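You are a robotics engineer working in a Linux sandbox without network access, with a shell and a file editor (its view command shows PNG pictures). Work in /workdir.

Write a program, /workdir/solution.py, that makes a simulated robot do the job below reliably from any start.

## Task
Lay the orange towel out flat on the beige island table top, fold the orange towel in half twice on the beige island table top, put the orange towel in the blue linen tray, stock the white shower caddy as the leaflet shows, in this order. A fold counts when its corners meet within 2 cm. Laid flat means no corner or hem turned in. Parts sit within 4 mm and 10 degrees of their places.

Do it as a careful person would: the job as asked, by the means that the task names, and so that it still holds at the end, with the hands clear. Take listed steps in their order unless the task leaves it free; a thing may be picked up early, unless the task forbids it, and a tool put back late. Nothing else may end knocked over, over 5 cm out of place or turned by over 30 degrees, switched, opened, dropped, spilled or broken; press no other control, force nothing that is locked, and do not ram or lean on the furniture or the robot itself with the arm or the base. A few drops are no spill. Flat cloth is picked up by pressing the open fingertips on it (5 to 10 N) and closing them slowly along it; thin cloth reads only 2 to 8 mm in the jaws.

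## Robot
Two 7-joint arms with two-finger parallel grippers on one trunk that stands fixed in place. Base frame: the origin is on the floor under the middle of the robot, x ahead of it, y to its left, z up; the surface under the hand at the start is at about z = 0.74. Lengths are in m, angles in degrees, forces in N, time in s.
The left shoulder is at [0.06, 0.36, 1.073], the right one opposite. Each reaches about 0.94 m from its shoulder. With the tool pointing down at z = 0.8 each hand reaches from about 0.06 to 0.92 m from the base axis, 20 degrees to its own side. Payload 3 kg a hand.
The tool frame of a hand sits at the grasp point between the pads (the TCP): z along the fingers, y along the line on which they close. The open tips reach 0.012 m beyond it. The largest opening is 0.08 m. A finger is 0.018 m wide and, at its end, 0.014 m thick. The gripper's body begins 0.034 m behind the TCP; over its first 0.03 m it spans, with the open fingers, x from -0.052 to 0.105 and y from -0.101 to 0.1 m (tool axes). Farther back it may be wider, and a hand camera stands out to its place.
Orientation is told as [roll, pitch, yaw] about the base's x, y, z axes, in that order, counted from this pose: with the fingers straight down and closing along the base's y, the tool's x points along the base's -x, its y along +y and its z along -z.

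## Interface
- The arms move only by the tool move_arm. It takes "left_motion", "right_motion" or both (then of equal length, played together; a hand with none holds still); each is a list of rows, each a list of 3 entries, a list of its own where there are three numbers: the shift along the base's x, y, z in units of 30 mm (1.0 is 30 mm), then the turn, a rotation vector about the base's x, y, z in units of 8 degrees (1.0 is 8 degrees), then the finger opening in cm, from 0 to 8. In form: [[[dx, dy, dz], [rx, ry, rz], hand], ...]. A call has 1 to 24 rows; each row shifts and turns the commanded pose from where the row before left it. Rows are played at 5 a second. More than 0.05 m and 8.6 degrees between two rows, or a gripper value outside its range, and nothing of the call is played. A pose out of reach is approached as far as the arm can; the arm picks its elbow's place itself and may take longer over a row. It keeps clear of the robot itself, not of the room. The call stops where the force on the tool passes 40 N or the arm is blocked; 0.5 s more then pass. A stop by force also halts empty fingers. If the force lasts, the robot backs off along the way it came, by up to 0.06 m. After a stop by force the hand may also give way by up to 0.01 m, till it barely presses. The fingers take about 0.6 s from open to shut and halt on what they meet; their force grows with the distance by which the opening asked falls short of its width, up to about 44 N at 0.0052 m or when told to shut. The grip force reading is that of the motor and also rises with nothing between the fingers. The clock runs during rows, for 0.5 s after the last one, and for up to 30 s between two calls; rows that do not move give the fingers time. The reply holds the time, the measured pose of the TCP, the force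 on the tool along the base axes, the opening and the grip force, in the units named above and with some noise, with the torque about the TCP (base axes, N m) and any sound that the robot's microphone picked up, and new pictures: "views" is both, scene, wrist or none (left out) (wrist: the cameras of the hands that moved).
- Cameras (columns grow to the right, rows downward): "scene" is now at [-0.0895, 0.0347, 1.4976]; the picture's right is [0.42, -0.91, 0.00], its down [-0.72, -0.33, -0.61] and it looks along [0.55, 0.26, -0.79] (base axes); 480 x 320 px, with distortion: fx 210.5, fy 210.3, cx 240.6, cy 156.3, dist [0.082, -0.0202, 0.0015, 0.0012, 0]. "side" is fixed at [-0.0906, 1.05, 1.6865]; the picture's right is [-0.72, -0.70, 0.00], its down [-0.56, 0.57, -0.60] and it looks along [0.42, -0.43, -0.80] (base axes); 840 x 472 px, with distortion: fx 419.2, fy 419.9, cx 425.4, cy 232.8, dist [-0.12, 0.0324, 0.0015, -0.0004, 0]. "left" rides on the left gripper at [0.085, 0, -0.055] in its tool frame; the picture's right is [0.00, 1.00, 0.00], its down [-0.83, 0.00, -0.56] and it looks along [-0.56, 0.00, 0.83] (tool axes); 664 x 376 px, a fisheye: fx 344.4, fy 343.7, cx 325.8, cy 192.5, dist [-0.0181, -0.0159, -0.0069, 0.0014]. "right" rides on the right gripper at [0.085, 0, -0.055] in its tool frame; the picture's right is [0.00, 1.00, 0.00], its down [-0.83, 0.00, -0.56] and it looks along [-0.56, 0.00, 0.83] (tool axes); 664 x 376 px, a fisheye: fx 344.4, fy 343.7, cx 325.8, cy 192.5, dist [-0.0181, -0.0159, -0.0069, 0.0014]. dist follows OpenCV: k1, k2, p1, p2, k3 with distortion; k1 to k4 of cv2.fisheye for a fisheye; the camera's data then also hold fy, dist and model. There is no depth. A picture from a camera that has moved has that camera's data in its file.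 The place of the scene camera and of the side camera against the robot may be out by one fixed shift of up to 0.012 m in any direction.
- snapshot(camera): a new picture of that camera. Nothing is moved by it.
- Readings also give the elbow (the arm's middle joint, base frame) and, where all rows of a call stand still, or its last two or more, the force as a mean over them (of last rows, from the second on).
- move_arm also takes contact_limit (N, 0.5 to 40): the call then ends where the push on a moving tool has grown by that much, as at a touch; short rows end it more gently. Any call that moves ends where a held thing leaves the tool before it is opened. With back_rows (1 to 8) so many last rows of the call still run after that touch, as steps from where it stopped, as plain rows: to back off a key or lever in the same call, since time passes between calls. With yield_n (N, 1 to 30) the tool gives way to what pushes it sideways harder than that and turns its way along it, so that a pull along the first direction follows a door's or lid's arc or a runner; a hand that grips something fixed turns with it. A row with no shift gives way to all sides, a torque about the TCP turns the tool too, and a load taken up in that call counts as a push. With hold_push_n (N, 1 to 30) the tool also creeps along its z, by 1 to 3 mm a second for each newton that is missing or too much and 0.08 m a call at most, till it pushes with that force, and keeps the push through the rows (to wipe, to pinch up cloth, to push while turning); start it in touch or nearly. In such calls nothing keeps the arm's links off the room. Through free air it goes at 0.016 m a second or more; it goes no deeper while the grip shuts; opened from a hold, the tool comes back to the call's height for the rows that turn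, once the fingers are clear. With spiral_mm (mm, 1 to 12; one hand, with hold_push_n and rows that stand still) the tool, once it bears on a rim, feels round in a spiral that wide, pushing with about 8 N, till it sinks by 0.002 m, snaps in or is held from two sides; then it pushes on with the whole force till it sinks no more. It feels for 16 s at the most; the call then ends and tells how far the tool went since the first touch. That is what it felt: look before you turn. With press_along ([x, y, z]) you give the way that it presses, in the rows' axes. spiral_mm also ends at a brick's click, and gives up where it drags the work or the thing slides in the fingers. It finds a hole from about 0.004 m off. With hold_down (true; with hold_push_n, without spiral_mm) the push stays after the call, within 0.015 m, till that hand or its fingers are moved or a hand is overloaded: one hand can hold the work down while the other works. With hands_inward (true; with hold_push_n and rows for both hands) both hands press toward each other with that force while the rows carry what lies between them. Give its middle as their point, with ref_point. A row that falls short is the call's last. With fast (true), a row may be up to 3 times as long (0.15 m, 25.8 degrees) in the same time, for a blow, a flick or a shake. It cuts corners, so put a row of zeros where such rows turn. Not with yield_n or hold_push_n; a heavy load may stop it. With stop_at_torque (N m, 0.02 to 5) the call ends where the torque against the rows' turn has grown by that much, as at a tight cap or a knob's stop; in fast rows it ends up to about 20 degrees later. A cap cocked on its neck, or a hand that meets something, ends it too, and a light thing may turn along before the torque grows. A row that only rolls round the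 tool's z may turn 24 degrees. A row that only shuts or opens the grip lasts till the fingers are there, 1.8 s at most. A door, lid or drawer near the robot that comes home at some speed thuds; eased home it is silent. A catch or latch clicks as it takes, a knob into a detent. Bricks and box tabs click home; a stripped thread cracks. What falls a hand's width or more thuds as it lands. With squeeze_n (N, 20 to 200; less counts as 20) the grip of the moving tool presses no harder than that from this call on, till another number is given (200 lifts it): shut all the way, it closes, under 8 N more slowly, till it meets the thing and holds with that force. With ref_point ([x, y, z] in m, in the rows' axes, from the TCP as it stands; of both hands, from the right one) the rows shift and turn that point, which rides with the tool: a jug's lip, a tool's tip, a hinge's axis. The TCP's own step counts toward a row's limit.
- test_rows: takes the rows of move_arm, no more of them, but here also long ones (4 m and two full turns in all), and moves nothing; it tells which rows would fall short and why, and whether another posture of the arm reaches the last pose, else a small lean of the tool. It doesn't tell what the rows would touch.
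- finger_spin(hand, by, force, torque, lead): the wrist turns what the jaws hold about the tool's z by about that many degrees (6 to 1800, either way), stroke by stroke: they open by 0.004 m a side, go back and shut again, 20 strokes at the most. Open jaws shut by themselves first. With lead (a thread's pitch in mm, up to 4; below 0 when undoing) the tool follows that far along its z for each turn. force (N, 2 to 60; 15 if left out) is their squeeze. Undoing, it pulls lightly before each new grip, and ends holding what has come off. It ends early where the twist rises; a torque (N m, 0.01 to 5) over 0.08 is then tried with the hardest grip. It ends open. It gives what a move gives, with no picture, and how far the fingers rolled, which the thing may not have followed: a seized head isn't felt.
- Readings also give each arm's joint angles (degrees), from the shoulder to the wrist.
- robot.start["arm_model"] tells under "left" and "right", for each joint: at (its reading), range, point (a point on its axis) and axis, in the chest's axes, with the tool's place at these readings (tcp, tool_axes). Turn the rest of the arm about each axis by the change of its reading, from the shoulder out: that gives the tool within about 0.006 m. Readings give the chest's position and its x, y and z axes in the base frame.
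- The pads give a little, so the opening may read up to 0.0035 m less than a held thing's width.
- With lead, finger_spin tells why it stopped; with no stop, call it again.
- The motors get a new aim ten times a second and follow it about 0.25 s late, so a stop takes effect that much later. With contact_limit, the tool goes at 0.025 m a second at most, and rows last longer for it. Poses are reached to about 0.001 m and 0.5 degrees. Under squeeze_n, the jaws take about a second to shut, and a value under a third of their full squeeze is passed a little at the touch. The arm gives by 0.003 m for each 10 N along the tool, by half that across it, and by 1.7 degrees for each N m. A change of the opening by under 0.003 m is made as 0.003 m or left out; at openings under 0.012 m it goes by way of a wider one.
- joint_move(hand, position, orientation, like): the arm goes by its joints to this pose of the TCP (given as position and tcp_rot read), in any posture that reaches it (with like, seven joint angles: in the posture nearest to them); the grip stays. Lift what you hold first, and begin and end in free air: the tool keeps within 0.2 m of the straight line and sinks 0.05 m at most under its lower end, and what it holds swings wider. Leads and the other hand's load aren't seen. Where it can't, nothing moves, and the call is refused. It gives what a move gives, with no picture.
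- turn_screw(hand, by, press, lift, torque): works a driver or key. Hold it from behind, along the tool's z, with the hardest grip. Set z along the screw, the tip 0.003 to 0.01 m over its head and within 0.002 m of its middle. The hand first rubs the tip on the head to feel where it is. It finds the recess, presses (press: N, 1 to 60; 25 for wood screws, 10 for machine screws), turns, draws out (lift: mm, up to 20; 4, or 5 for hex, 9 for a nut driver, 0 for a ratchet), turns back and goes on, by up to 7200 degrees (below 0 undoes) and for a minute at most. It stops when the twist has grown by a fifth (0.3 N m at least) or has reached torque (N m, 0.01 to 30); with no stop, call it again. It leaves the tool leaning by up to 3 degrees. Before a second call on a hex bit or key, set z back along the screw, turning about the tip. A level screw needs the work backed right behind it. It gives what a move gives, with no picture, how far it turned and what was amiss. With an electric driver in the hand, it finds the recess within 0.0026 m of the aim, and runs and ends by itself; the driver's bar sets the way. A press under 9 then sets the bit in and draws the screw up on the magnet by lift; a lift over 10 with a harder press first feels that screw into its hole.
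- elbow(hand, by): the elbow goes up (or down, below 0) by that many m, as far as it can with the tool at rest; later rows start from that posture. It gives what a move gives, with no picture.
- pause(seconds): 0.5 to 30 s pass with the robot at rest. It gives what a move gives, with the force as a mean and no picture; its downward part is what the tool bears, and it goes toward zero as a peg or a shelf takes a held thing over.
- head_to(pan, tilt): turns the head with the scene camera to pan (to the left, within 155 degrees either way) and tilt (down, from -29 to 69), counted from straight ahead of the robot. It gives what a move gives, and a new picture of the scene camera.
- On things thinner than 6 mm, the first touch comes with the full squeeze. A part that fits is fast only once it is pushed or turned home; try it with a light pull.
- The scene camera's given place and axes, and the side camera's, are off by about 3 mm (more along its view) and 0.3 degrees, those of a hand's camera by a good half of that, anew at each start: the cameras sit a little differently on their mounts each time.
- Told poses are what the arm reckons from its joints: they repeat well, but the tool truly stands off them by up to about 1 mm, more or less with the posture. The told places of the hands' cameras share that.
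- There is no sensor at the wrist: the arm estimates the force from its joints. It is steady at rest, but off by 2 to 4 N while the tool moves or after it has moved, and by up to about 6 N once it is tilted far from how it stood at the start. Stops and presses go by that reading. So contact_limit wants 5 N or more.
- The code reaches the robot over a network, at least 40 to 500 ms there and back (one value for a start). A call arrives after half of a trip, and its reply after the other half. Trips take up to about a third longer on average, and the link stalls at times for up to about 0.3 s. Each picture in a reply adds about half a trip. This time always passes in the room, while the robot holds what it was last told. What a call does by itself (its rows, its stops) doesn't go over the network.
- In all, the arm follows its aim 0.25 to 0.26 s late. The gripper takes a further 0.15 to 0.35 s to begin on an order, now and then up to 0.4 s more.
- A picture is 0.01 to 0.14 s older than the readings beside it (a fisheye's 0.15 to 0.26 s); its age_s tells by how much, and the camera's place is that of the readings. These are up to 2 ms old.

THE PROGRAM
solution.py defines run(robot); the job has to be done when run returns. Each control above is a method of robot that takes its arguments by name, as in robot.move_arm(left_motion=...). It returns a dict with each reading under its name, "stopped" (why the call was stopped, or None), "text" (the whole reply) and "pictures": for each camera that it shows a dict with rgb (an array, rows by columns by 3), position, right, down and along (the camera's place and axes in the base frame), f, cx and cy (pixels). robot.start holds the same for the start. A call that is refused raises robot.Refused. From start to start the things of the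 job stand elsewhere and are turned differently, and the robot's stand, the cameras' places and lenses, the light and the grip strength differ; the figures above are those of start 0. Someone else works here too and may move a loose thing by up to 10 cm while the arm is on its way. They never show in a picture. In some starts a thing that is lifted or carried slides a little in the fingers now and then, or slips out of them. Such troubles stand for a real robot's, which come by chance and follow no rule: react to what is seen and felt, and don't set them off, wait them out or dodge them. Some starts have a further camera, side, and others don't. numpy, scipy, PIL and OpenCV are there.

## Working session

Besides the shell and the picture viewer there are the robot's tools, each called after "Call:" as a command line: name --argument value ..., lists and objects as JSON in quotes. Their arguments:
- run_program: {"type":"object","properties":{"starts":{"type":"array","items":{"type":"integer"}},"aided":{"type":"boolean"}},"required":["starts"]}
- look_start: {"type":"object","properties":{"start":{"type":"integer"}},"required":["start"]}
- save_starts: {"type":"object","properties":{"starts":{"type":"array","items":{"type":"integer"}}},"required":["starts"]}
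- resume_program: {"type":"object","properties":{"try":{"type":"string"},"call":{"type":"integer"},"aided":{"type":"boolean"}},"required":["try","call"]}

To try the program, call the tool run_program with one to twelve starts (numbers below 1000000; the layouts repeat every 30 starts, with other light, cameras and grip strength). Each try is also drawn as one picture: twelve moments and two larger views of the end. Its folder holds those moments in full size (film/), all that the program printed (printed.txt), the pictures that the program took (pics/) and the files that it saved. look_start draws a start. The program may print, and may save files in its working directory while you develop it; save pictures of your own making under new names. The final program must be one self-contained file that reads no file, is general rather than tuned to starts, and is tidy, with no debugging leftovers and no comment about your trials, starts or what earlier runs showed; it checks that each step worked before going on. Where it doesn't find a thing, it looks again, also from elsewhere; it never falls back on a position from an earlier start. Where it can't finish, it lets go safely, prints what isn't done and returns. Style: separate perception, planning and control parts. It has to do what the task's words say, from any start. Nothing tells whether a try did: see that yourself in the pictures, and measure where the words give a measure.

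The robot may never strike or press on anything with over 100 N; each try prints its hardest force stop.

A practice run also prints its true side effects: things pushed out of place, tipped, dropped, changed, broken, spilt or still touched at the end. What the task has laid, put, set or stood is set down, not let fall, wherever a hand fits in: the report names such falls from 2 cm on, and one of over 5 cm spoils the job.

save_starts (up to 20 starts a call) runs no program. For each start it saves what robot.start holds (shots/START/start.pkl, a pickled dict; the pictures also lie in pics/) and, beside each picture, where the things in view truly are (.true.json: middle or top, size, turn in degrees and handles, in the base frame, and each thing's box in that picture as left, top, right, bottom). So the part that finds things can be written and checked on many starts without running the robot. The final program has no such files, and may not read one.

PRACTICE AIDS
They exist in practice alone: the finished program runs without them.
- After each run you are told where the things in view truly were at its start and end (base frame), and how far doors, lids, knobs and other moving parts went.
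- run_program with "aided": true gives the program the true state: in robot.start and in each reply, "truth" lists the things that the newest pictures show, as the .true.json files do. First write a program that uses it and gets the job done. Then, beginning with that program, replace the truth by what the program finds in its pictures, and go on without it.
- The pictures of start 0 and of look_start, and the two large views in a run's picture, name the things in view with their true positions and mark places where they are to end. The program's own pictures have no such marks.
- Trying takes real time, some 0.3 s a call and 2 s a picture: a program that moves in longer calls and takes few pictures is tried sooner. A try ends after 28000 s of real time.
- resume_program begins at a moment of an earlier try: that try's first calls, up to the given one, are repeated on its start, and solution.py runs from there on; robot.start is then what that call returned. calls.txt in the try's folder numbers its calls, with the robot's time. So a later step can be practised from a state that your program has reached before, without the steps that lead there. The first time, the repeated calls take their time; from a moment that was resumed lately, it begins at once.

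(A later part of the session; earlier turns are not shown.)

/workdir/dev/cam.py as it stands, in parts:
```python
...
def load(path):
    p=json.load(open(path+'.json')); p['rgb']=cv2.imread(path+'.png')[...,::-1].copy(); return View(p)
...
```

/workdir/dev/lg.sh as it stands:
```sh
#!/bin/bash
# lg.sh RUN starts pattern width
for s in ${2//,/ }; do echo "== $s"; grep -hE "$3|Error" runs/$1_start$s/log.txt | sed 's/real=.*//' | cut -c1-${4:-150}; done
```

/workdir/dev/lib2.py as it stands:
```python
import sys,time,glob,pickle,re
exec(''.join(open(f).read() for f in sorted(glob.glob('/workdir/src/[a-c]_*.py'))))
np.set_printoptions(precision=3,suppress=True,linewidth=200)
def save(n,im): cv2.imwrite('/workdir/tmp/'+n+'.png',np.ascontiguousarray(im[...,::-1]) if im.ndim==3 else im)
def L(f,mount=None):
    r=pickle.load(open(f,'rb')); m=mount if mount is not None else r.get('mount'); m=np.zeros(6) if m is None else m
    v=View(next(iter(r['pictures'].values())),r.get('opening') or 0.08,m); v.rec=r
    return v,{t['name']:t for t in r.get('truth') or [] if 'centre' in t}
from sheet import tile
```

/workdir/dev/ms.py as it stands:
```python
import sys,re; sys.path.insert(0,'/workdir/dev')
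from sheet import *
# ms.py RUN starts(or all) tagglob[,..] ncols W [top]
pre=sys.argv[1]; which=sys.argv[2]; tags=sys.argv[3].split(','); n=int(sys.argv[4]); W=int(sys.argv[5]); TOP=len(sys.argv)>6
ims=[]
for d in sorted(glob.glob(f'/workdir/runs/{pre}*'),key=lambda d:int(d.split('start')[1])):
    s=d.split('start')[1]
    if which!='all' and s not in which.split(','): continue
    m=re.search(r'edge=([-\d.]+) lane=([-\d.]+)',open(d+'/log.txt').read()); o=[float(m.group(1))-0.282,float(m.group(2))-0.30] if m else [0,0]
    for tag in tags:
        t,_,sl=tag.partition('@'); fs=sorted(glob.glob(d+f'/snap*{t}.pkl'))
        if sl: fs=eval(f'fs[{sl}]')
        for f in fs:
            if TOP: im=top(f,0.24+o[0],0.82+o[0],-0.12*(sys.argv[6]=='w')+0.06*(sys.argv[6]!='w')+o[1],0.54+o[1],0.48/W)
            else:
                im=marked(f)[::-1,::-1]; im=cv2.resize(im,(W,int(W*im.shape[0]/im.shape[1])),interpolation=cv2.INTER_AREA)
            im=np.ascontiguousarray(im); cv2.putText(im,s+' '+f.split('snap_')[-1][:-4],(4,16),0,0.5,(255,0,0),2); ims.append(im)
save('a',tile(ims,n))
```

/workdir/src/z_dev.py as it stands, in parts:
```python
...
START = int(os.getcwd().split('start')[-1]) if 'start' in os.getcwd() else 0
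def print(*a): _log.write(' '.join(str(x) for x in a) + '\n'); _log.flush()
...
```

View /workdir/tmp/a.png

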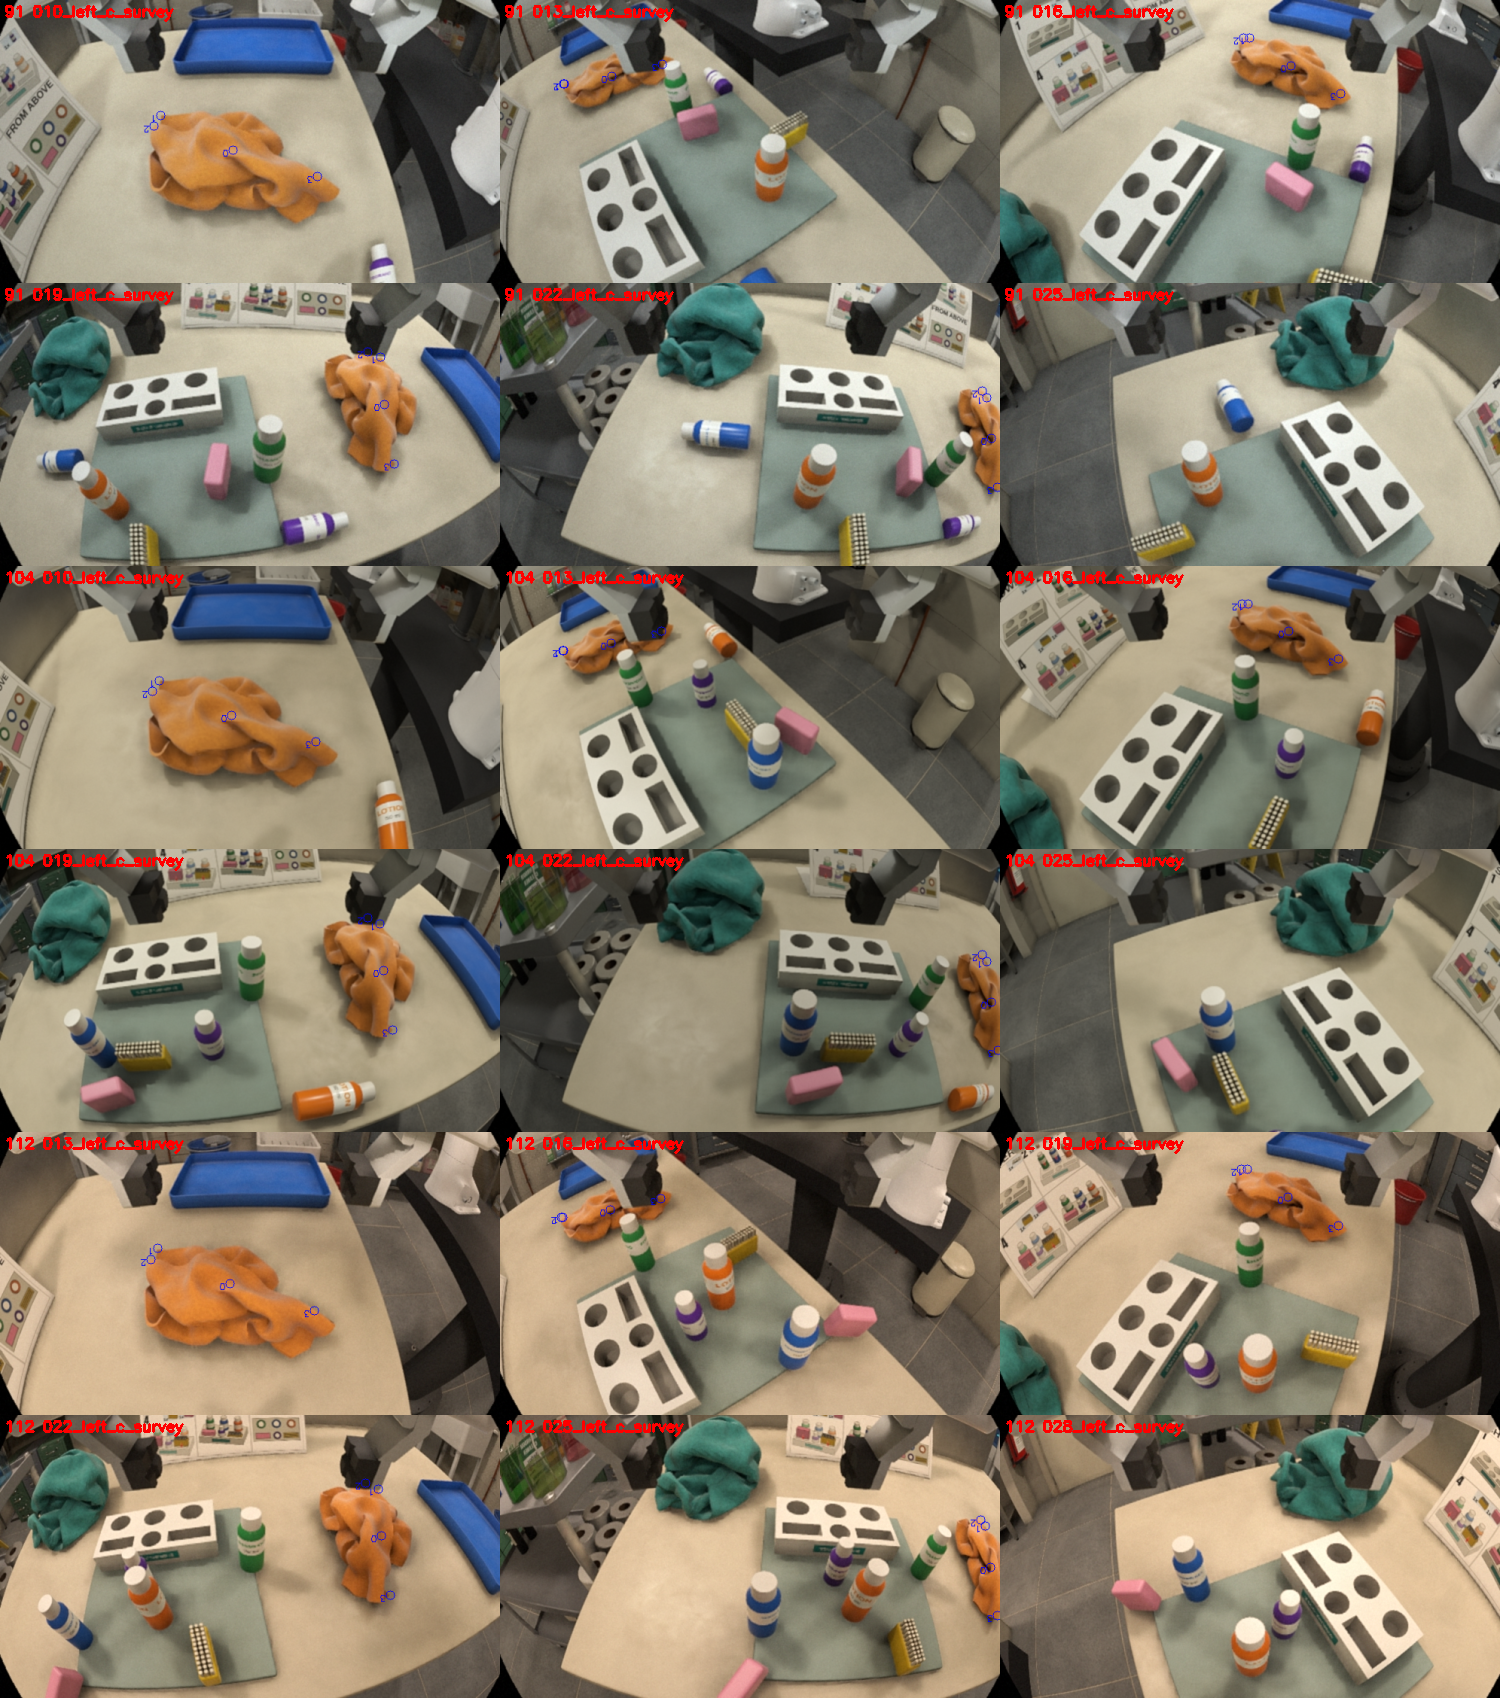

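```bash
cd /workdir && cat > dev/v.sh <<'E'
#!/bin/bash
# v.sh RUN START from-regex nlines [width] [skip]
grep -vE "snap|[<>] (look|check_scene|is_above|go_over|in_reach|check_caddy|release|mark_seated|transfer)|^< approach|^> pick|^> set_down" runs/$1_start$2/log.txt | sed 's/real=.*//; s/ cpu=.*//; s/, /,/g' | awk -v p="$3" -v k="${6:-1}" '$0~p{c++} c>=k' | head -$4 | cut -c1-${5:-190}
E
chmod +x dev/v.sh; dev/v.sh 041 93 '> approach T.orange' 36 190 2; echo; dev/v.sh 041 91 '> approach T.blue' 20
```

```text
> approach T(orange c=8.4 G([-4.   0.  20.5] w=35) pick=[0.4119,0.9284,0.7615][0,45,-89] drop=[0.5814,0.6358,0.822][0,-45,30]) [14] 
  93 t=150 m  l: [0.397,0.9482,0.891] [0.1,-12.1,1.5] F[3.2,-1.1,0.7] o=0.0798 j=[-45,34,-19,101,31,44,-81] 
  94 t=151 m  l: [0.3973,0.9481,0.8907] [0.1,-12.1,1.5] F[2.4,-1.1,0.5] o=0.0798 j=[-45,34,-19,101,31,44,-81] 
  96 t=156 m  l: [0.4115,0.9288,0.8145] [0.2,45.1,-88.3] F[1.7,-0.8,1.5] o=0.0466 j=[-9,56,-50,119,-10,-11,-111] 
  97 t=157 m  l: [0.4115,0.9286,0.8144] [0.2,45.1,-88.3] F[1.7,-0.7,1.8] o=0.0466 j=[-9,56,-50,119,-10,-11,-111] 
= refine_item orange P([0.4174,0.9506,0.7575] z=[0.01,-1.0,-0.0] x=-179.6) vs true [ 1.4  0.6 -0.5] t90 y-179.0
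  99 t=159 m  l: [0.4175,0.93,0.815] [0.1,45.1,-89.3] F[1.2,-1.3,1.6] o=0.0466 j=[-10,56,-49,118,-10,-11,-111] 
  100 t=160 m  l: [0.4174,0.9301,0.8151] [0.2,45.1,-89.3] F[1.3,-1.3,1.5] o=0.0466 j=[-10,56,-49,118,-10,-11,-111] 
= refine_item orange P([0.4173,0.9508,0.7575] z=[0.01,-1.0,-0.0] x=-179.6) vs true [ 1.3  0.8 -0.5] t90 y-179.0
  102 t=161 m  l: [0.4175,0.93,0.8072] [-0.5,44.8,-90.2] F[1.1,0.3,1.8] o=0.0466 j=[-10,57,-49,118,-11,-11,-111] 
  103 t=164 m {'contact_limit': 7} l: [0.417,0.9302,0.761] [0.2,45.0,-89.2] F[1.7,0.2,1.5] o=0.0466 j=[-11,64,-47,114,-8,-14,-108] 
  104 t=166 m  l: [0.417,0.9302,0.761] [0.2,45.1,-89.2] F[1.8,0.3,1.4] o=0.0338 j=[-11,64,-47,114,-8,-14,-108] 
  105 t=172 m  l: [0.5811,0.6351,0.9422] [-0.1,-44.8,30.2] F[-0.1,-1.2,0.6] o=0.0338 j=[-37,16,14,142,18,-24,-14] 
  106 t=173 m  l: [0.5819,0.6354,0.8726] [0.2,-45.1,29.7] F[0.1,-2.5,1.3] o=0.0338 j=[-23,28,-4,140,2,-33,2] 
  107 t=174 m  l: [0.5814,0.6356,0.8725] [0.2,-45.1,29.7] F[0.2,-2.2,1.0] o=0.0338 j=[-23,28,-4,140,2,-33,2] 
= held_pose orange P([0.5879,0.6387,0.8524] z=[0.03,0.03,1.0] x=30.1) vs true [ 3.9  1.7 -0.6] t0 y-134.0 shift [-2.5 -0.6  2. ] turn [ 0.2  2.6 -0.5]
= fit_caddy P([0.5622,0.7,0.784] z=[0.0,0.0,1.0] x=0.1) moved [0.4 0.2 0. ] true [0.561,0.7,0.767]
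> insert orange G([-8.1  0.4 19.8] w=35) P([0.5782,0.6344,0.8213] z=[0.64,0.37,-0.67] x=-150.6) 
  109 t=176 m  l: [0.5817,0.6353,0.8715] [0.2,-45.1,29.7] F[0.5,-1.8,1.0] o=0.0338 j=[-21,28,-7,140,0,-33,4] 
    TEXT left hand out of reach,approached as far as the arm can: row 1 (row 1: joint 6 at its end (1 is at the shoulder); short by 0.013 m and 3.0 degrees)
  110 t=177 m {'contact_limit': 7} l: [0.5818,0.6354,0.8715] [0.2,-45.1,29.7] F[0.6,-1.6,1.3] o=0.0338 j=[-21,28,-7,140,0,-33,4] 
    TEXT left hand out of reach,approached as far as the arm can: row 1 (row 1: joint 6 at its end (1 is at the shoulder); short by 0.003 m and 1.0 degrees)
! insert: the left hand fell short of its goal
! set_down: the left hand fell short of its goal
! transfer: the left hand fell short of its goal
Looking at the items anew: the left hand fell short of its goal
> let_go 
  111 t=182 m  l: [0.4105,0.9486,0.8674] [0.4,45.3,-88.9] F[0.9,-0.7,1.8] o=0.0338 j=[-13,48,-52,116,-39,-6,-91] 
  112 t=184 m  l: [0.4107,0.9485,0.7916] [0.5,45.3,-89.4] F[1.8,-2.1,2.6] o=0.0338 j=[-14,61,-52,111,-35,-13,-86] 
  113 t=186 m {'contact_limit': 6} l: [0.4107,0.9493,0.7611] [-0.2,45.1,-89.8] F[1.3,-1.0,1.6] o=0.0338 j=[-14,66,-52,109,-34,-13,-85] stopped in row 10 (left hand): the force on the tool ch
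  114 t=188 m  l: [0.4112,0.9484,0.7611] [-0.2,45.1,-89.8] F[1.5,-0.7,1.7] o=0.054 j=[-14,66,-52,109,-34,-13,-85] 
  115 t=189 m  l: [0.4102,0.9481,0.8201] [-0.2,45.1,-89.8] F[0.8,-1.5,0.7] o=0.054 j=[-14,56,-52,113,-38,-10,-88] 
  116 t=191 m  l: [0.4108,0.9483,0.9203] [-0.2,45.1,-89.9] F[1.9,-0.9,0.7] o=0.054 j=[-14,38,-50,117,-44,0,-94] 
> survey 
  117 t=192 m  r: [0.4208,-0.0316,1.0203] [-0.2,0.2,45.0] F[1.9,1.1,-0.1] o=0.08 j=[34,-7,8,134,1,53,-3] 
  118 t=193 m  l: [0.4108,0.9488,0.9494] [-0.3,45.1,-89.9] F[1.5,-1.4,1.5] o=0.054 j=[-15,33,-50,117,-44,3,-97] 

> approach T(blue c=12.9 G([ 4.   0.  11.5] w=35) pick=[0.48,0.8936,0.7615][0,-30,-96] drop=[0.5841,0.6957,0.817][0,60,-90]) [2] 
  139 t=212 m  l: [0.464,0.8841,0.8902] [0.0,-12.1,-5.3] F[-0.4,2.1,0.8] o=0.0796 j=[-51,30,-3,106,19,39,-73] 
  140 t=212 m  l: [0.4642,0.884,0.8904] [0.0,-12.0,-5.3] F[-0.7,1.7,1.2] o=0.0796 j=[-51,30,-4,106,19,39,-73] 
  142 t=217 m  l: [0.4804,0.8935,0.8152] [0.1,-30.2,-95.5] F[-1.0,1.9,-0.3] o=0.0475 j=[-62,62,11,59,5,86,-152] 
  143 t=217 m  l: [0.4802,0.8934,0.8147] [0.0,-30.2,-95.4] F[-0.6,1.6,-1.0] o=0.0475 j=[-62,61,11,59,5,86,-152] 
= refine_item blue P([0.4765,0.8793,0.7575] z=[0.04,1.0,0.0] x=87.9) vs true [ 0.5 -1.7 -0.5] t90 y-2.0
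  145 t=218 m  l: [0.4763,0.8915,0.8069] [-0.3,-29.9,-92.2] F[-0.4,0.9,-0.7] o=0.0475 j=[-63,60,11,63,6,83,-150] 
  146 t=221 m {'contact_limit': 7} l: [0.4779,0.8899,0.7617] [0.2,-29.8,-92.5] F[-1.0,1.2,0.2] o=0.0475 j=[-63,65,11,61,6,80,-150] 
  147 t=223 m  l: [0.478,0.89,0.7617] [0.2,-29.7,-92.2] F[-0.4,0.5,-0.2] o=0.034 j=[-63,65,11,62,6,80,-150] 
  148 t=227 m  l: [0.5837,0.6946,0.8641] [0.1,59.7,-90.0] F[-0.8,1.4,-0.5] o=0.034 j=[-7,31,-17,118,-85,46,-39] 
  149 t=228 m  l: [0.5833,0.6953,0.8631] [-0.1,59.6,-90.1] F[-0.2,2.8,-0.1] o=0.034 j=[-7,31,-17,118,-85,46,-39] 
= held_pose blue None
! set_down: the blue shower gel bottle has shifted in the fingers
! transfer: the blue shower gel bottle has shifted in the fingers
Looking at the items anew: the blue shower gel bottle has shifted in the fingers
> let_go 
  151 t=232 m  l: [0.6732,0.4706,0.793] [0.3,-29.9,-92.3] F[-0.2,2.6,0.6] o=0.034 j=[-26,42,10,100,28,51,-130] 
  152 t=235 m {'contact_limit': 6} l: [0.6744,0.4705,0.762] [0.1,-29.9,-92.2] F[-1.6,1.5,0.6] o=0.034 j=[-26,46,10,99,27,49,-130] stopped in row 10 (left hand): the force on the tool changed
  153 t=236 m  l: [0.6743,0.4705,0.7619] [-0.2,-30.0,-92.0] F[-1.4,1.4,1.2] o=0.054 j=[-26,46,10,99,27,50,-130] 
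  154 t=238 m  l: [0.6743,0.4705,0.8214] [-0.3,-29.9,-92.0] F[-0.9,1.1,-2.8] o=0.054 j=[-26,39,11,101,27,54,-128] 
```

```bash
cd /workdir && dev/v.sh 041 90 '> approach T.pink' 46; dev/lg.sh 041 108,116,117 '^> approach T.yel|^=.* yellow|^> stand|^Looking' 200
```

```text
> approach T(pink c=13.4 G([24.  0. 21.] w=22) pick=[0.363,0.8202,0.794][-4,19,-72] drop=[0.5343,0.7842,0.804][0,30,90]) [28] 
  123 t=178 m  l: [0.3417,0.8345,0.8898] [-0.1,-11.8,19.2] F[0.6,0.7,0.6] o=0.0799 j=[-94,17,33,133,-2,24,-42] 
  124 t=179 m  l: [0.3419,0.8345,0.8898] [-0.1,-11.7,19.1] F[0.4,0.7,0.4] o=0.0799 j=[-94,17,33,133,-2,24,-42] 
  126 t=184 m  l: [0.3642,0.8195,0.838] [-4.5,18.9,-72.0] F[1.1,-0.7,0.5] o=0.0343 j=[-82,25,27,127,-56,35,-81] 
  127 t=185 m  l: [0.3638,0.8197,0.8379] [-4.4,18.8,-72.0] F[0.6,-0.6,0.2] o=0.0343 j=[-82,25,27,127,-56,34,-81] 
= refine_item pink P([0.3539,0.8387,0.7689] z=[-0.0,0.21,0.98] x=110.3) vs true [-0.1  1.7 -0.1] t12 y-70.0
  129 t=186 m  l: [0.362,0.8219,0.8293] [-4.3,18.4,-72.0] F[0.1,1.0,1.8] o=0.0343 j=[-82,26,26,127,-57,34,-80] 
  130 t=188 m {'contact_limit': 7} l: [0.3618,0.8207,0.7941] [-3.9,18.4,-71.8] F[1.3,0.8,0.4] o=0.0343 j=[-79,31,23,125,-63,31,-75] 
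  131 t=190 m  l: [0.3618,0.8206,0.7942] [-3.8,18.4,-71.8] F[1.3,0.9,0.5] o=0.0213 j=[-80,31,23,125,-63,31,-76] 
  132 t=195 m  l: [0.5334,0.7844,0.8481] [-0.3,29.9,90.1] F[0.3,-1.3,-1.3] o=0.0213 j=[-63,46,20,86,7,72,41] 
  133 t=196 m  l: [0.5334,0.7844,0.8479] [-0.3,29.9,90.1] F[0.2,-1.2,-1.3] o=0.0213 j=[-63,46,20,86,7,72,41] 
= held_pose pink P([0.5338,0.7604,0.8278] z=[0.0,0.04,1.0] x=90.9) vs true [-0.2  0.4  0.8] t1 y90.0 shift [ 0.5 -0.2 -0.8] turn [-0.1  2.6 -0.8]
= fit_caddy P([0.561,0.7016,0.784] z=[0.0,0.0,1.0] x=0.2) moved [-0.4 -0.6  0. ] true [0.561,0.7,0.767]
> insert pink G([23.1  0.1 21.1] w=22) P([0.5336,0.7826,0.8021] z=[0.0,-0.46,-0.89] x=-90.8) 
  135 t=198 m  l: [0.5337,0.7835,0.8369] [-0.3,27.8,89.6] F[-0.3,0.5,-0.1] o=0.0213 j=[-62,46,19,88,6,69,41] 
  136 t=199 m {'contact_limit': 7} l: [0.534,0.7825,0.8281] [-0.5,27.1,89.0] F[1.1,-1.4,-0.3] o=0.0213 j=[-62,46,19,88,6,67,40] stopped in row 6 (left hand): the force on the tool changed by
  137 t=205 m {'hold_push_n': 8,'spiral_mm': 3,'press_along': [0,0,-1]} l: [0.5338,0.7815,0.8005] [-0.3,29.7,89.2] F[1.0,-0.3,1.4] o=0.0213 j=[-61,50,18,85,6,68,39] stopped in row 3 (left ha
  138 t=206 m  l: [0.5333,0.7822,0.8001] [-0.3,29.6,89.2] F[0.5,0.3,-0.5] o=0.0284 j=[-61,50,18,85,6,68,39] 
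  139 t=208 m  l: [0.5334,0.782,0.86] [-0.3,29.6,89.2] F[1.2,-0.2,-1.7] o=0.0284 j=[-62,44,18,86,8,73,40] 
  140 t=208 m  l: [0.5335,0.7819,0.86] [-0.3,29.6,89.2] F[1.1,-1.0,-1.1] o=0.0284 j=[-62,44,18,86,8,73,40] 
= height_in_pocket pink 0.0056 vs true [-0.2  1.5 -2. ] t0 y90.0
  142 t=210 m  l: [0.5334,0.7819,0.86] [-0.3,29.6,89.2] F[1.1,-1.0,-1.1] o=0.0 j=[-62,44,18,86,8,73,40] 
  143 t=213 m {'contact_limit': 10} l: [0.5334,0.7837,0.8178] [-0.4,28.0,89.0] F[0.6,-0.4,-0.2] o=0.0 j=[-60,47,17,87,7,68,39] stopped in row 11 (left hand): the force on the tool changed by
  144 t=214 m  l: [0.5336,0.782,0.8624] [-0.7,27.2,89.4] F[0.7,-0.1,-1.1] o=0.0 j=[-61,42,17,89,8,70,40] 
  145 t=215 m  l: [0.5337,0.7819,0.8615] [-0.6,27.3,89.4] F[1.5,0.1,-2.1] o=0.0 j=[-61,42,17,89,8,70,40] 
= height_in_pocket pink 0.0057 vs true [-0.2  1.5 -2. ] t0 y90.0
  147 t=217 m  l: [0.5337,0.7819,0.8615] [-0.6,27.3,89.4] F[1.5,0.1,-2.1] o=0.0 j=[-61,42,17,89,8,70,40] 
  148 t=219 m {'contact_limit': 10} l: [0.5344,0.7825,0.8178] [-0.6,27.3,89.4] F[-0.1,1.1,-0.3] o=0.0 j=[-60,47,16,88,8,67,39] stopped in row 11 (left hand): the force on the tool changed by
  149 t=220 m  l: [0.5326,0.7826,0.8617] [-0.6,27.3,89.0] F[0.9,0.8,-1.8] o=0.0 j=[-60,42,16,89,8,71,39] 
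  150 test every row is in reach
> approach T(yellow c=16.6 G([24.  0. 14.] w=20) pick=[0.3332,0.6351,0.787][0,30,75] drop=[0.5343,0.6195,0.805][0,30,-90]) [11] 
  151 t=227 m  l: [0.3128,0.6158,0.8926] [0.1,-11.9,-14.6] F[-0.3,-0.2,-0.8] o=0.0796 j=[-72,-14,29,165,40,26,-94] 
  152 t=228 m  l: [0.3129,0.6162,0.8929] [0.0,-11.9,-14.5] F[-0.3,-0.7,-1.0] o=0.0796 j=[-72,-14,29,164,40,26,-93] 
  154 t=233 m  l: [0.3335,0.6356,0.8355] [0.4,30.1,75.9] F[1.6,0.3,-1.4] o=0.0317 j=[-83,16,32,139,5,55,22] 
  155 t=234 m  l: [0.3334,0.6355,0.8358] [0.3,30.0,75.8] F[0.9,0.4,-1.5] o=0.0317 j=[-83,16,32,139,5,55,22] 
= refine_item yellow P([0.326,0.6114,0.773] z=[0.0,0.0,1.0] x=76.4) vs true [0.  1.4 0. ] t0 y-104.0
  157 t=235 m  l: [0.3319,0.6351,0.8277] [-0.1,30.4,76.2] F[-0.7,0.3,-1.7] o=0.0317 j=[-83,17,32,139,5,54,22] 
  158 t=238 m {'contact_limit': 7} l: [0.3326,0.6346,0.7871] [-0.1,29.8,76.1] F[1.5,-0.2,-0.5] o=0.0317 j=[-81,24,29,139,1,47,24] 
  159 t=239 m  l: [0.3326,0.6347,0.7873] [-0.1,29.8,76.1] F[1.5,-0.2,-0.3] o=0.0194 j=[-81,24,29,139,1,47,24] 
  160 t=244 m  l: [0.5257,0.6202,0.8613] [3.7,27.1,-81.0] F[-1.1,0.7,1.4] o=0.0194 j=[-63,21,37,132,-69,39,-52] 
  161 t=246 m  l: [0.5351,0.6192,0.8414] [0.1,29.7,-89.6] F[-0.9,2.0,0.0] o=0.0194 j=[-59,25,35,130,-75,41,-54] 
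  162 t=246 m  l: [0.5348,0.6196,0.8414] [0.1,29.7,-89.5] F[-0.6,1.6,-0.2] o=0.0194 j=[-60,25,35,130,-75,41,-54] 
= held_pose yellow P([0.5351,0.6452,0.8278] z=[0.01,0.0,1.0] x=-91.2) vs true [0.1 2.2 0.8] t2 y90.0 shift [1.7 0.5 0.4] turn [-0.2  0.   1.7]
= fit_caddy None
> insert yellow G([25.6  0.1 13.5] w=20) P([0.5344,0.6179,0.8045] z=[-0.01,0.5,-0.87] x=92.2) 
  164 t=248 m  l: [0.5339,0.618,0.8291] [0.7,29.9,-88.2] F[-0.1,1.7,1.7] o=0.0194 j=[-58,26,34,129,-77,41,-51] 
== 108
=    yellow P([0.3983, 0.8039, 0.75] z=[-0.72, 0.7, -0.0] x=-134.1) vs true [ 0.3 -1.1  0. ] t90 y46.0 cpu=4.9
> approach T(yellow c=9.6 G([0. 6. 5.] w=62) pick=[0.3947, 0.8074, 0.756][0, 0, -44] drop=[0.5411, 0.4258, 0.756][0, 0, -44]) [4] 
= refine_item yellow P([0.3988, 0.8038, 0.75] z=[-0.72, 0.7, -0.0] x=-134.2) vs true [ 0.8 -1.2  0. ] t90 y46.0 cpu=0.0
= held_pose yellow P([0.545, 0.422, 0.7707] z=[-0.71, 0.7, -0.01] x=-134.7) vs true [ 1.  -2.  -0.3] t90 y46.0 shift [-0.4 -0.3 -0.8] turn [ 0.5 -0.7  0.4] cpu=0.0
> stand yellow G([-0.2  5.3  5.4] w=62) P([0.541, 0.4262, 0.7553] z=[-0.0, 0.02, -1.0] x=136.3) 
Looking at the items anew: the hand has no room to take the item
=    yellow P([0.5485, 0.4199, 0.763] z=[0.0, 0.0, 1.0] x=45.9) vs true [ 4.5 -4.1 13. ] t90 y47.0 cpu=2.7
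> approach T(yellow c=16.3 G([-24.   0.  14.] w=20) pick=[0.5318, 0.4026, 0.777][0, -30, 46] drop=[0.5844, 0.5673, 0.805][0, -30, 90]) [11] 
= refine_item yellow None cpu=0.0
Looking at the items anew: the yellow nail brush is not where it was
=    yellow P([0.5481, 0.4199, 0.7608] z=[-0.32, 0.35, 0.88] x=44.6) vs true [ 4.1 -4.1 10.8] t90 y47.0 cpu=2.5
> approach T(yellow c=2.9 G([0. 0. 5.] w=62) pick=[0.5465, 0.4217, 0.7652][-1, 1, -45] drop=[0.4647, 0.9024, 0.768][0, 30, -30]) [11] 
= refine_item yellow P([0.5465, 0.4167, 0.7654] z=[0.13, -0.4, 0.91] x=48.3) vs true [ 2.5 -7.3 15.4] t90 y47.0 cpu=0.0
= refine_item yellow None cpu=0.0
Looking at the items anew: the yellow nail brush is not where it was
    if TROUBLES[0]>=3 or SPY[0].last['time']>330: raise RuntimeError('enough')
RuntimeError: enough
== 116
=    yellow P([0.4831, 0.1713, 0.75] z=[-0.13, -0.99, 0.0] x=-7.4) vs true [-0.9  0.3  0. ] t90 y173.0 cpu=4.7
> approach T(yellow c=11.7 G([ 0.  6. -9.] w=62) pick=[0.4843, 0.1802, 0.756][0, 0, 83] drop=[0.566, 0.6046, 0.756][0, 0, 53]) [2] 
= refine_item yellow P([0.4836, 0.1719, 0.75] z=[-0.12, -0.99, 0.0] x=-7.1) vs true [-0.4  0.9  0. ] t90 y173.0 cpu=0.0
= held_pose yellow None cpu=0.0
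Looking at the items anew: the yellow nail brush has shifted in the fingers
=    yellow P([0.5593, 0.5889, 0.75] z=[-0.15, -0.99, 0.0] x=-8.4) vs true [-0.7  0.9  0. ] t90 y173.0 cpu=3.5
> approach T(yellow c=10.4 G([-0. -6. -1.] w=62) pick=[0.5594, 0.5899, 0.756][0, 0, -98] drop=[0.5007, 0.1185, 0.756][0, 0, -98]) [8] 
= refine_item yellow P([0.5596, 0.5887, 0.75] z=[-0.13, -0.99, 0.0] x=-7.2) vs true [-0.4  0.7  0. ] t90 y173.0 cpu=0.0
= held_pose yellow P([0.5012, 0.1186, 0.77] z=[-0.15, -0.99, 0.01] x=171.4) vs true [0.2 2.6 1. ] t90 y171.0 shift [1.2 0.3 0.1] turn [-0.3 -0.8  0.4] cpu=0.0
> stand yellow G([ 0.2 -6.   0.3] w=62) P([0.5002, 0.1172, 0.756] z=[-0.0, 0.02, -1.0] x=82.0) 
Looking at the items anew: the hand has no room to take the item
=    yellow P([0.4996, 0.1155, 0.75] z=[-0.16, -0.99, -0.0] x=-9.1) vs true [-0.4  0.5  0. ] t90 y171.0 cpu=0.5
> approach T(yellow c=9.5 G([-0. -6. -1.] w=62) pick=[0.4997, 0.1165, 0.756][0, 0, -99] drop=[0.5607, 0.5985, 0.756][0, 0, -99]) [4] 
= refine_item yellow P([0.5001, 0.1164, 0.75] z=[-0.15, -0.99, -0.0] x=-8.4) vs true [0.1 1.4 0. ] t90 y171.0 cpu=0.0
= held_pose yellow P([0.561, 0.5991, 0.769] z=[-0.16, -0.99, -0.01] x=170.6) vs true [ 0.   2.1 -0. ] t91 y171.0 shift [ 0.8 -0.3  0.1] turn [-0.3 -0.   0.4] cpu=0.0
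> stand yellow G([-0.3 -6.1 -0.2] w=62) P([0.5608, 0.5976, 0.7561] z=[-0.0, 0.0, -1.0] x=81.3) 
Looking at the items anew: the hand has no room to take the item
    if TROUBLES[0]>=3 or SPY[0].last['time']>330: raise RuntimeError('enough')
RuntimeError: enough
== 117
=    yellow P([0.4358, 0.3122, 0.75] z=[-0.77, 0.64, -0.0] x=-129.6) vs true [-1.2  0.2  0. ] t90 y53.0 cpu=4.7
> approach T(yellow c=10.1 G([0. 6. 5.] w=62) pick=[0.432, 0.3154, 0.756][0, 0, -40] drop=[0.5382, 0.604, 0.756][0, 0, -40]) [2] 
= refine_item yellow P([0.4365, 0.3124, 0.75] z=[-0.79, 0.61, -0.0] x=-127.7) vs true [-0.5  0.4  0. ] t90 y53.0 cpu=0.0
= held_pose yellow P([0.5434, 0.601, 0.7703] z=[-0.78, 0.63, -0.01] x=-129.1) vs true [ 0.4 -0.  -0.7] t90 y51.0 shift [-0.6  0.2 -0.2] turn [-0.3 -0.5 -0.4] cpu=0.0
> stand yellow G([0.1 5.9 5.5] w=62) P([0.5378, 0.6043, 0.7559] z=[-0.01, 0.0, -1.0] x=139.9) 
Looking at the items anew: the hand has no room to take the item
=    yellow P([0.5413, 0.6014, 0.75] z=[-0.77, 0.64, -0.0] x=-129.6) vs true [-0.7  1.4  0. ] t90 y51.0 cpu=0.6
> approach T(yellow c=8.5 G([ 0.  6. -9.] w=62) pick=[0.5482, 0.5957, 0.756][0, 0, -40] drop=[0.509, 0.1151, 0.756][0, 0, -40]) [4] 
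= refine_item yellow P([0.5415, 0.6012, 0.75] z=[-0.77, 0.63, -0.0] x=-129.3) vs true [-0.5  1.2  0. ] t90 y51.0 cpu=0.0
= held_pose yellow None cpu=0.0
Looking at the items anew: the yellow nail brush has shifted in the fingers
    if TROUBLES[0]>=3 or SPY[0].last['time']>330: raise RuntimeError('enough')
RuntimeError: enough
```

```bash
cd /workdir && python - <<'E'
import pickle
s=pickle.load(open('shots/0/start.pkl','rb'))
m=s['arm_model']['left']
print({k:(v if k!='joints' else None) for k,v in m.items()} if isinstance(m,dict) else m)
for j in (m['joints'] if isinstance(m,dict) and 'joints' in m else []): print(j)
E
grep -h "fit_caddy" runs/041_*/log.txt | sed 's/.*true//; s/cpu.*//' | sort | uniq -c; dev/lg.sh 041 108,116 'test|> in_reach' 170 | tail -32;  dev/v.sh 041 97 '> approach T.pink' 24 | tail -16; cd dev; python p1.py 18 26 27 14 1
```

```text
{'at': [-13.04, -33.51, 2.32, 158.66, 1.46, 54.76, -12.08], 'range': [[-164.0, 164.0], [-99.0, 99.0], [-164.0, 164.0], [6.0, 174.0], [-164.0, 164.0], [-33.0, 179.0], [-209.0, 119.0]], 'point': [[0.06, 0.36, 0.0], [0.06, 0.36, 0.0], [-0.1099, 0.3206, 0.2635], [-0.0422, 0.3329, 0.309], [0.3117, 0.4059, 0.1552], [0.3117, 0.4059, 0.1552], [0.3979, 0.4243, 0.0484]], 'axis': [[0.0, 0.0, -1.0], [-0.2257, 0.9742, 0.0], [0.5378, 0.1246, -0.8338], [-0.1926, 0.981, 0.0223], [-0.7996, -0.1701, 0.5759], [-0.2071, 0.9783, 0.0014], [-0.0009, -0.0017, 1.0]], 'slides': [False, False, False, False, False, False, False], 'tcp': [0.398, 0.4245, -0.0516], 'tool_axes': [[-1.0, 0.0022, -0.0009], [0.0022, 1.0, 0.0017], [0.0009, 0.0017, -1.0]]}
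     28  [0.561, 0.7, 0.767] 
      7  [0.611, 0.6, 0.767] 
     16  [0.611, 0.65, 0.767] 
      2  [0.71, 0.35, 0.767] 
     25  [0.711, 0.35, 0.767] 
      1 = fit_caddy None 
  216 test every row is in reach
> in_reach [4] 
  223 test every row is in reach
    if TROUBLES[0]>=3 or SPY[0].last['time']>330: raise RuntimeError('enough')
RuntimeError: enough
== 116
> in_reach [2] 
  38 test every row is in reach
> in_reach [14] 
  78 test every row is in reach
> in_reach [12] 
  97 test every row is in reach
> in_reach [23] 
  116 test every row is in reach
> in_reach [17] 
  138 test every row is in reach
> in_reach [23] 
  157 test every row is in reach
> in_reach [] 
> in_reach [] 
> in_reach [8] 
  185 test every row is in reach
> in_reach [] 
> in_reach [] 
> in_reach [] 
> in_reach [] 
> in_reach [4] 
  224 test every row is in reach
> in_reach [] 
> in_reach [] 
    if TROUBLES[0]>=3 or SPY[0].last['time']>330: raise RuntimeError('enough')
RuntimeError: enough
  182 t=254 m  l: [0.4728,0.4269,0.7935] [-0.2,-29.9,30.4] F[0.3,-0.7,-0.5] o=0.0214 j=[-136,-35,132,162,-14,-33,52] 
  183 t=259 m  l: [0.6832,0.434,0.8483] [0.2,-30.1,-89.9] F[0.1,0.9,-0.5] o=0.0214 j=[-157,-46,135,100,64,73,-140] 
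  184 t=260 m  l: [0.6833,0.4339,0.8478] [0.1,-30.0,-89.8] F[0.6,0.8,0.0] o=0.0214 j=[-157,-46,136,100,64,73,-140] 
= held_pose pink P([0.683,0.4111,0.8278] z=[0.01,-0.0,1.0] x=-88.5) vs true [0.  1.1 0.8] t1 y-90.0 shift [ 0.5 -0.4 -1.5] turn [-0.   0.3 -1.4]
= fit_caddy P([0.7095,0.3498,0.784] z=[0.0,0.0,1.0] x=0.1) moved [-0.7 -0.9  0. ] true [0.71,0.35,0.767]
> insert pink G([-22.9   0.7  19.9] w=22) P([0.6831,0.4307,0.8029] z=[0.0,-0.5,-0.86] x=88.5) 
  186 t=261 m  l: [0.6827,0.4301,0.8353] [0.9,-30.4,-91.5] F[1.3,1.1,0.5] o=0.0214 j=[-155,-49,133,100,68,74,-143] 
  187 t=263 m {'contact_limit': 7} l: [0.6834,0.4306,0.8264] [0.5,-30.4,-91.8] F[1.9,2.3,-0.8] o=0.0214 j=[-151,-54,127,98,73,79,-145] stopped in row 6 (left hand): the force on the tool cha
  188 t=269 m {'hold_push_n': 8,'spiral_mm': 3,'press_along': [0,0,-1]} l: [0.6831,0.4362,0.8125] [0.8,-39.0,-91.6] F[1.9,2.2,-0.2] o=0.0214 j=[-158,-56,131,95,77,85,-147] stopped in row 3 (
  189 t=270 m  l: [0.683,0.4362,0.8124] [0.8,-39.0,-91.6] F[1.7,2.4,-0.7] o=0.0284 j=[-158,-56,131,95,77,85,-147] 
  190 t=271 m  l: [0.683,0.4361,0.8715] [0.8,-38.9,-91.5] F[2.0,1.3,0.0] o=0.0284 j=[-153,-53,124,97,76,90,-145] 
  191 t=272 m  l: [0.6829,0.4363,0.8719] [0.8,-39.0,-91.6] F[1.9,1.3,0.1] o=0.0284 j=[-153,-53,124,97,76,90,-145] 
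= height_in_pocket pink 0.0221 vs true [  0.4  -0.2 -14. ] t35 y-90.0
  193 t=273 m  l: [0.6829,0.4363,0.8718] [0.8,-39.0,-91.6] F[1.9,1.4,0.1] o=0.0 j=[-153,-53,124,97,76,90,-145] 
  194 t=277 m {'contact_limit': 10} l: [0.6835,0.4326,0.817] [1.1,-31.3,-91.4] F[2.9,1.4,0.4] o=0.0 j=[-149,-58,124,98,78,82,-146] stopped in row 14 (left hand): the force on the tool change
  195 t=278 m  l: [0.6829,0.4299,0.863] [0.6,-30.0,-91.5] F[2.4,1.3,-0.3] o=0.0 j=[-146,-54,120,99,74,83,-144] 
[44, 44, 44, 44, 598, 538]
18
    yel c10.5 g[0,-6,-9]0.3 pick[0,0,-44] r4 drop[0,0,-44] r4 -> [0.53 0.23] up0.00 0.5s
   STUCK yellow
26
    yel c13.8 g[0,-6,5]0.9 pick[0,0,83] r4 drop[0,0,83] r4 -> [0.55 0.59] up0.00 0.1s
   STUCK yellow
27
    pin c12.4 g[-24,0,21]3.2 pick[0,-18,65] r12 drop[0,-30,-90] r5 d6 4.2s
    yel c9.9 g[0,-6,-9]0.3 pick[0,0,-37] r4 drop[0,0,-37] r4 -> [0.55 0.59] up0.00 0.4s
   STUCK yellow
14
    ora c8.8 g[-4,0,20]0.0 pick[0,30,87] r7 drop[0,30,-33] r7 -> [0.42 0.94] up0.00 0.2s
    ora c9.2 g[-4,0,20]0.0 pick[0,45,-33] r4 drop[0,-45,30] r10 d0 0.5s
1
    pur c14.5 g[-4,0,2]0.0 pick[0,45,-90] r4 drop[0,45,0] r4 -> [0.36 0.9 ] up0.00 0.1s
    blu c14.5 g[-4,0,5]0.0 pick[0,38,-92] r7 drop[0,-52,0] r3 d4 0.4s
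    pur c11.1 g[-4,0,10]0.0 pick[0,45,0] r4 drop[0,-45,0] r9 d6 1.1s
```

```bash
cd /workdir && python dev/ms.py 041 91,97,116,117 'c_look@-4:' 4 400
```

```text
(no output)
```

View /workdir/tmp/a.png

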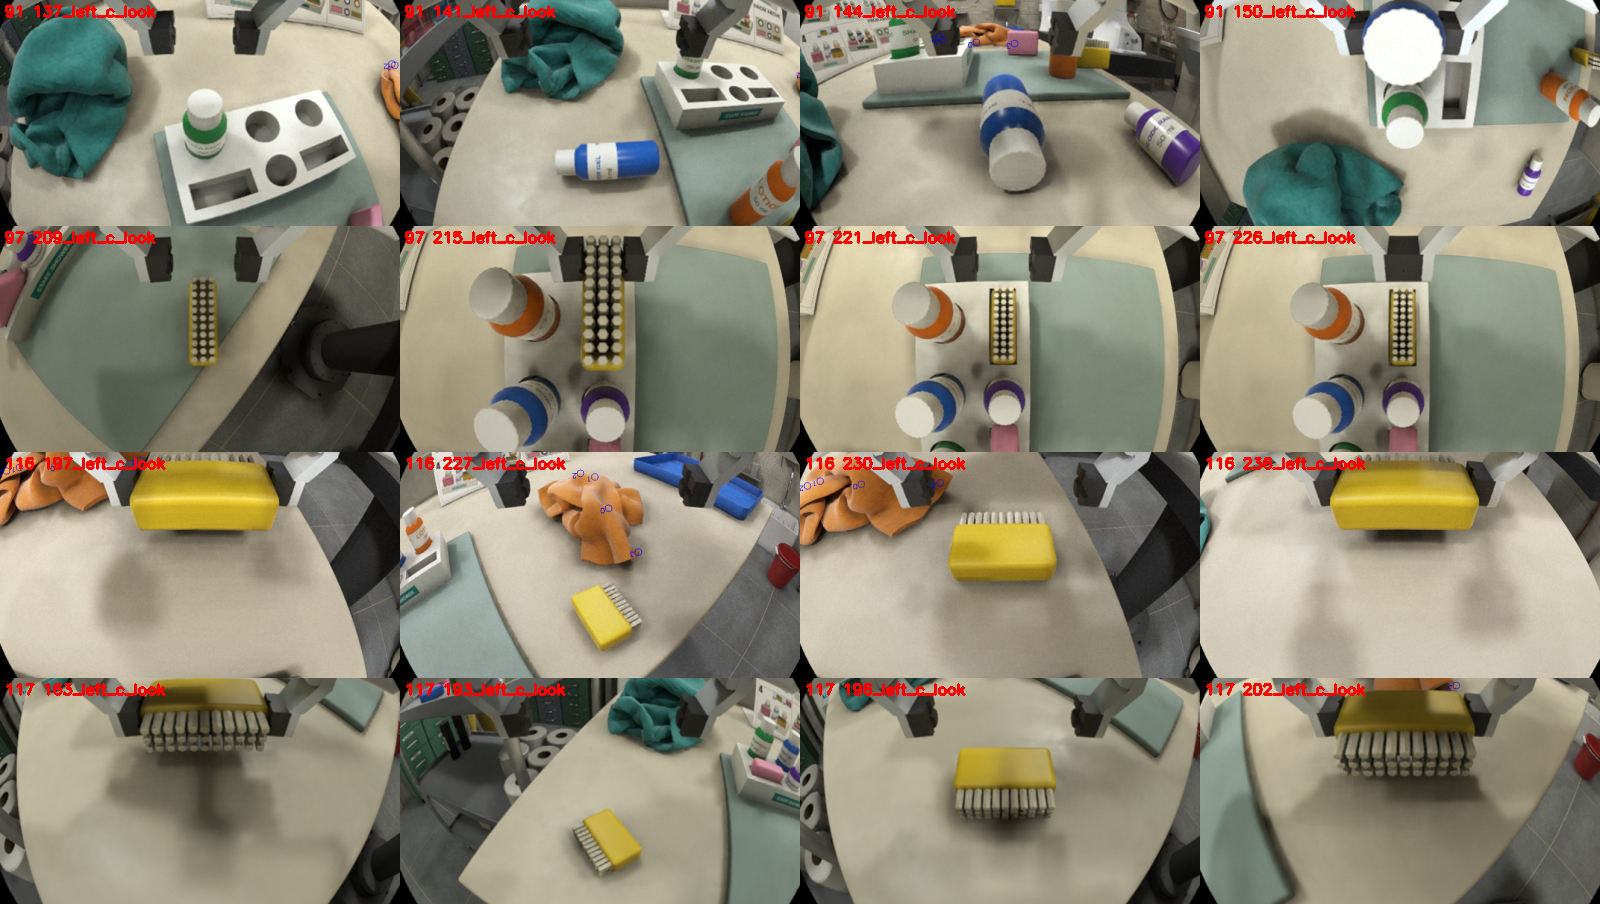

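```bash
cd /workdir && ls -la tmp/a.png src/
```

```text
-rw-r--r-- 1 agent agent 2121100 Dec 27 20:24 tmp/a.png

src/:
total 132
drwxr-xr-x  2 agent agent  4096 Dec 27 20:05 .
drwxr-xr-x 10 agent agent  4096 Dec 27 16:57 ..
-rw-r--r--  1 agent agent 10787 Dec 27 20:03 a_head.py
-rw-r--r--  1 agent agent 30736 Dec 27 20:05 b_see.py
-rw-r--r--  1 agent agent  8305 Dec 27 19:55 c_plan.py
-rw-r--r--  1 agent agent 11002 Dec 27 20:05 c_stock.py
-rw-r--r--  1 agent agent  7741 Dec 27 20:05 d_arms.py
-rw-r--r--  1 agent agent 18981 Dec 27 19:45 e_towel.py
-rw-r--r--  1 agent agent 13527 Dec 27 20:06 f_caddy.py
-rw-r--r--  1 agent agent   753 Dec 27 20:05 g_run.py
-rw-r--r--  1 agent agent  6228 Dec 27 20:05 z_dev.py
```

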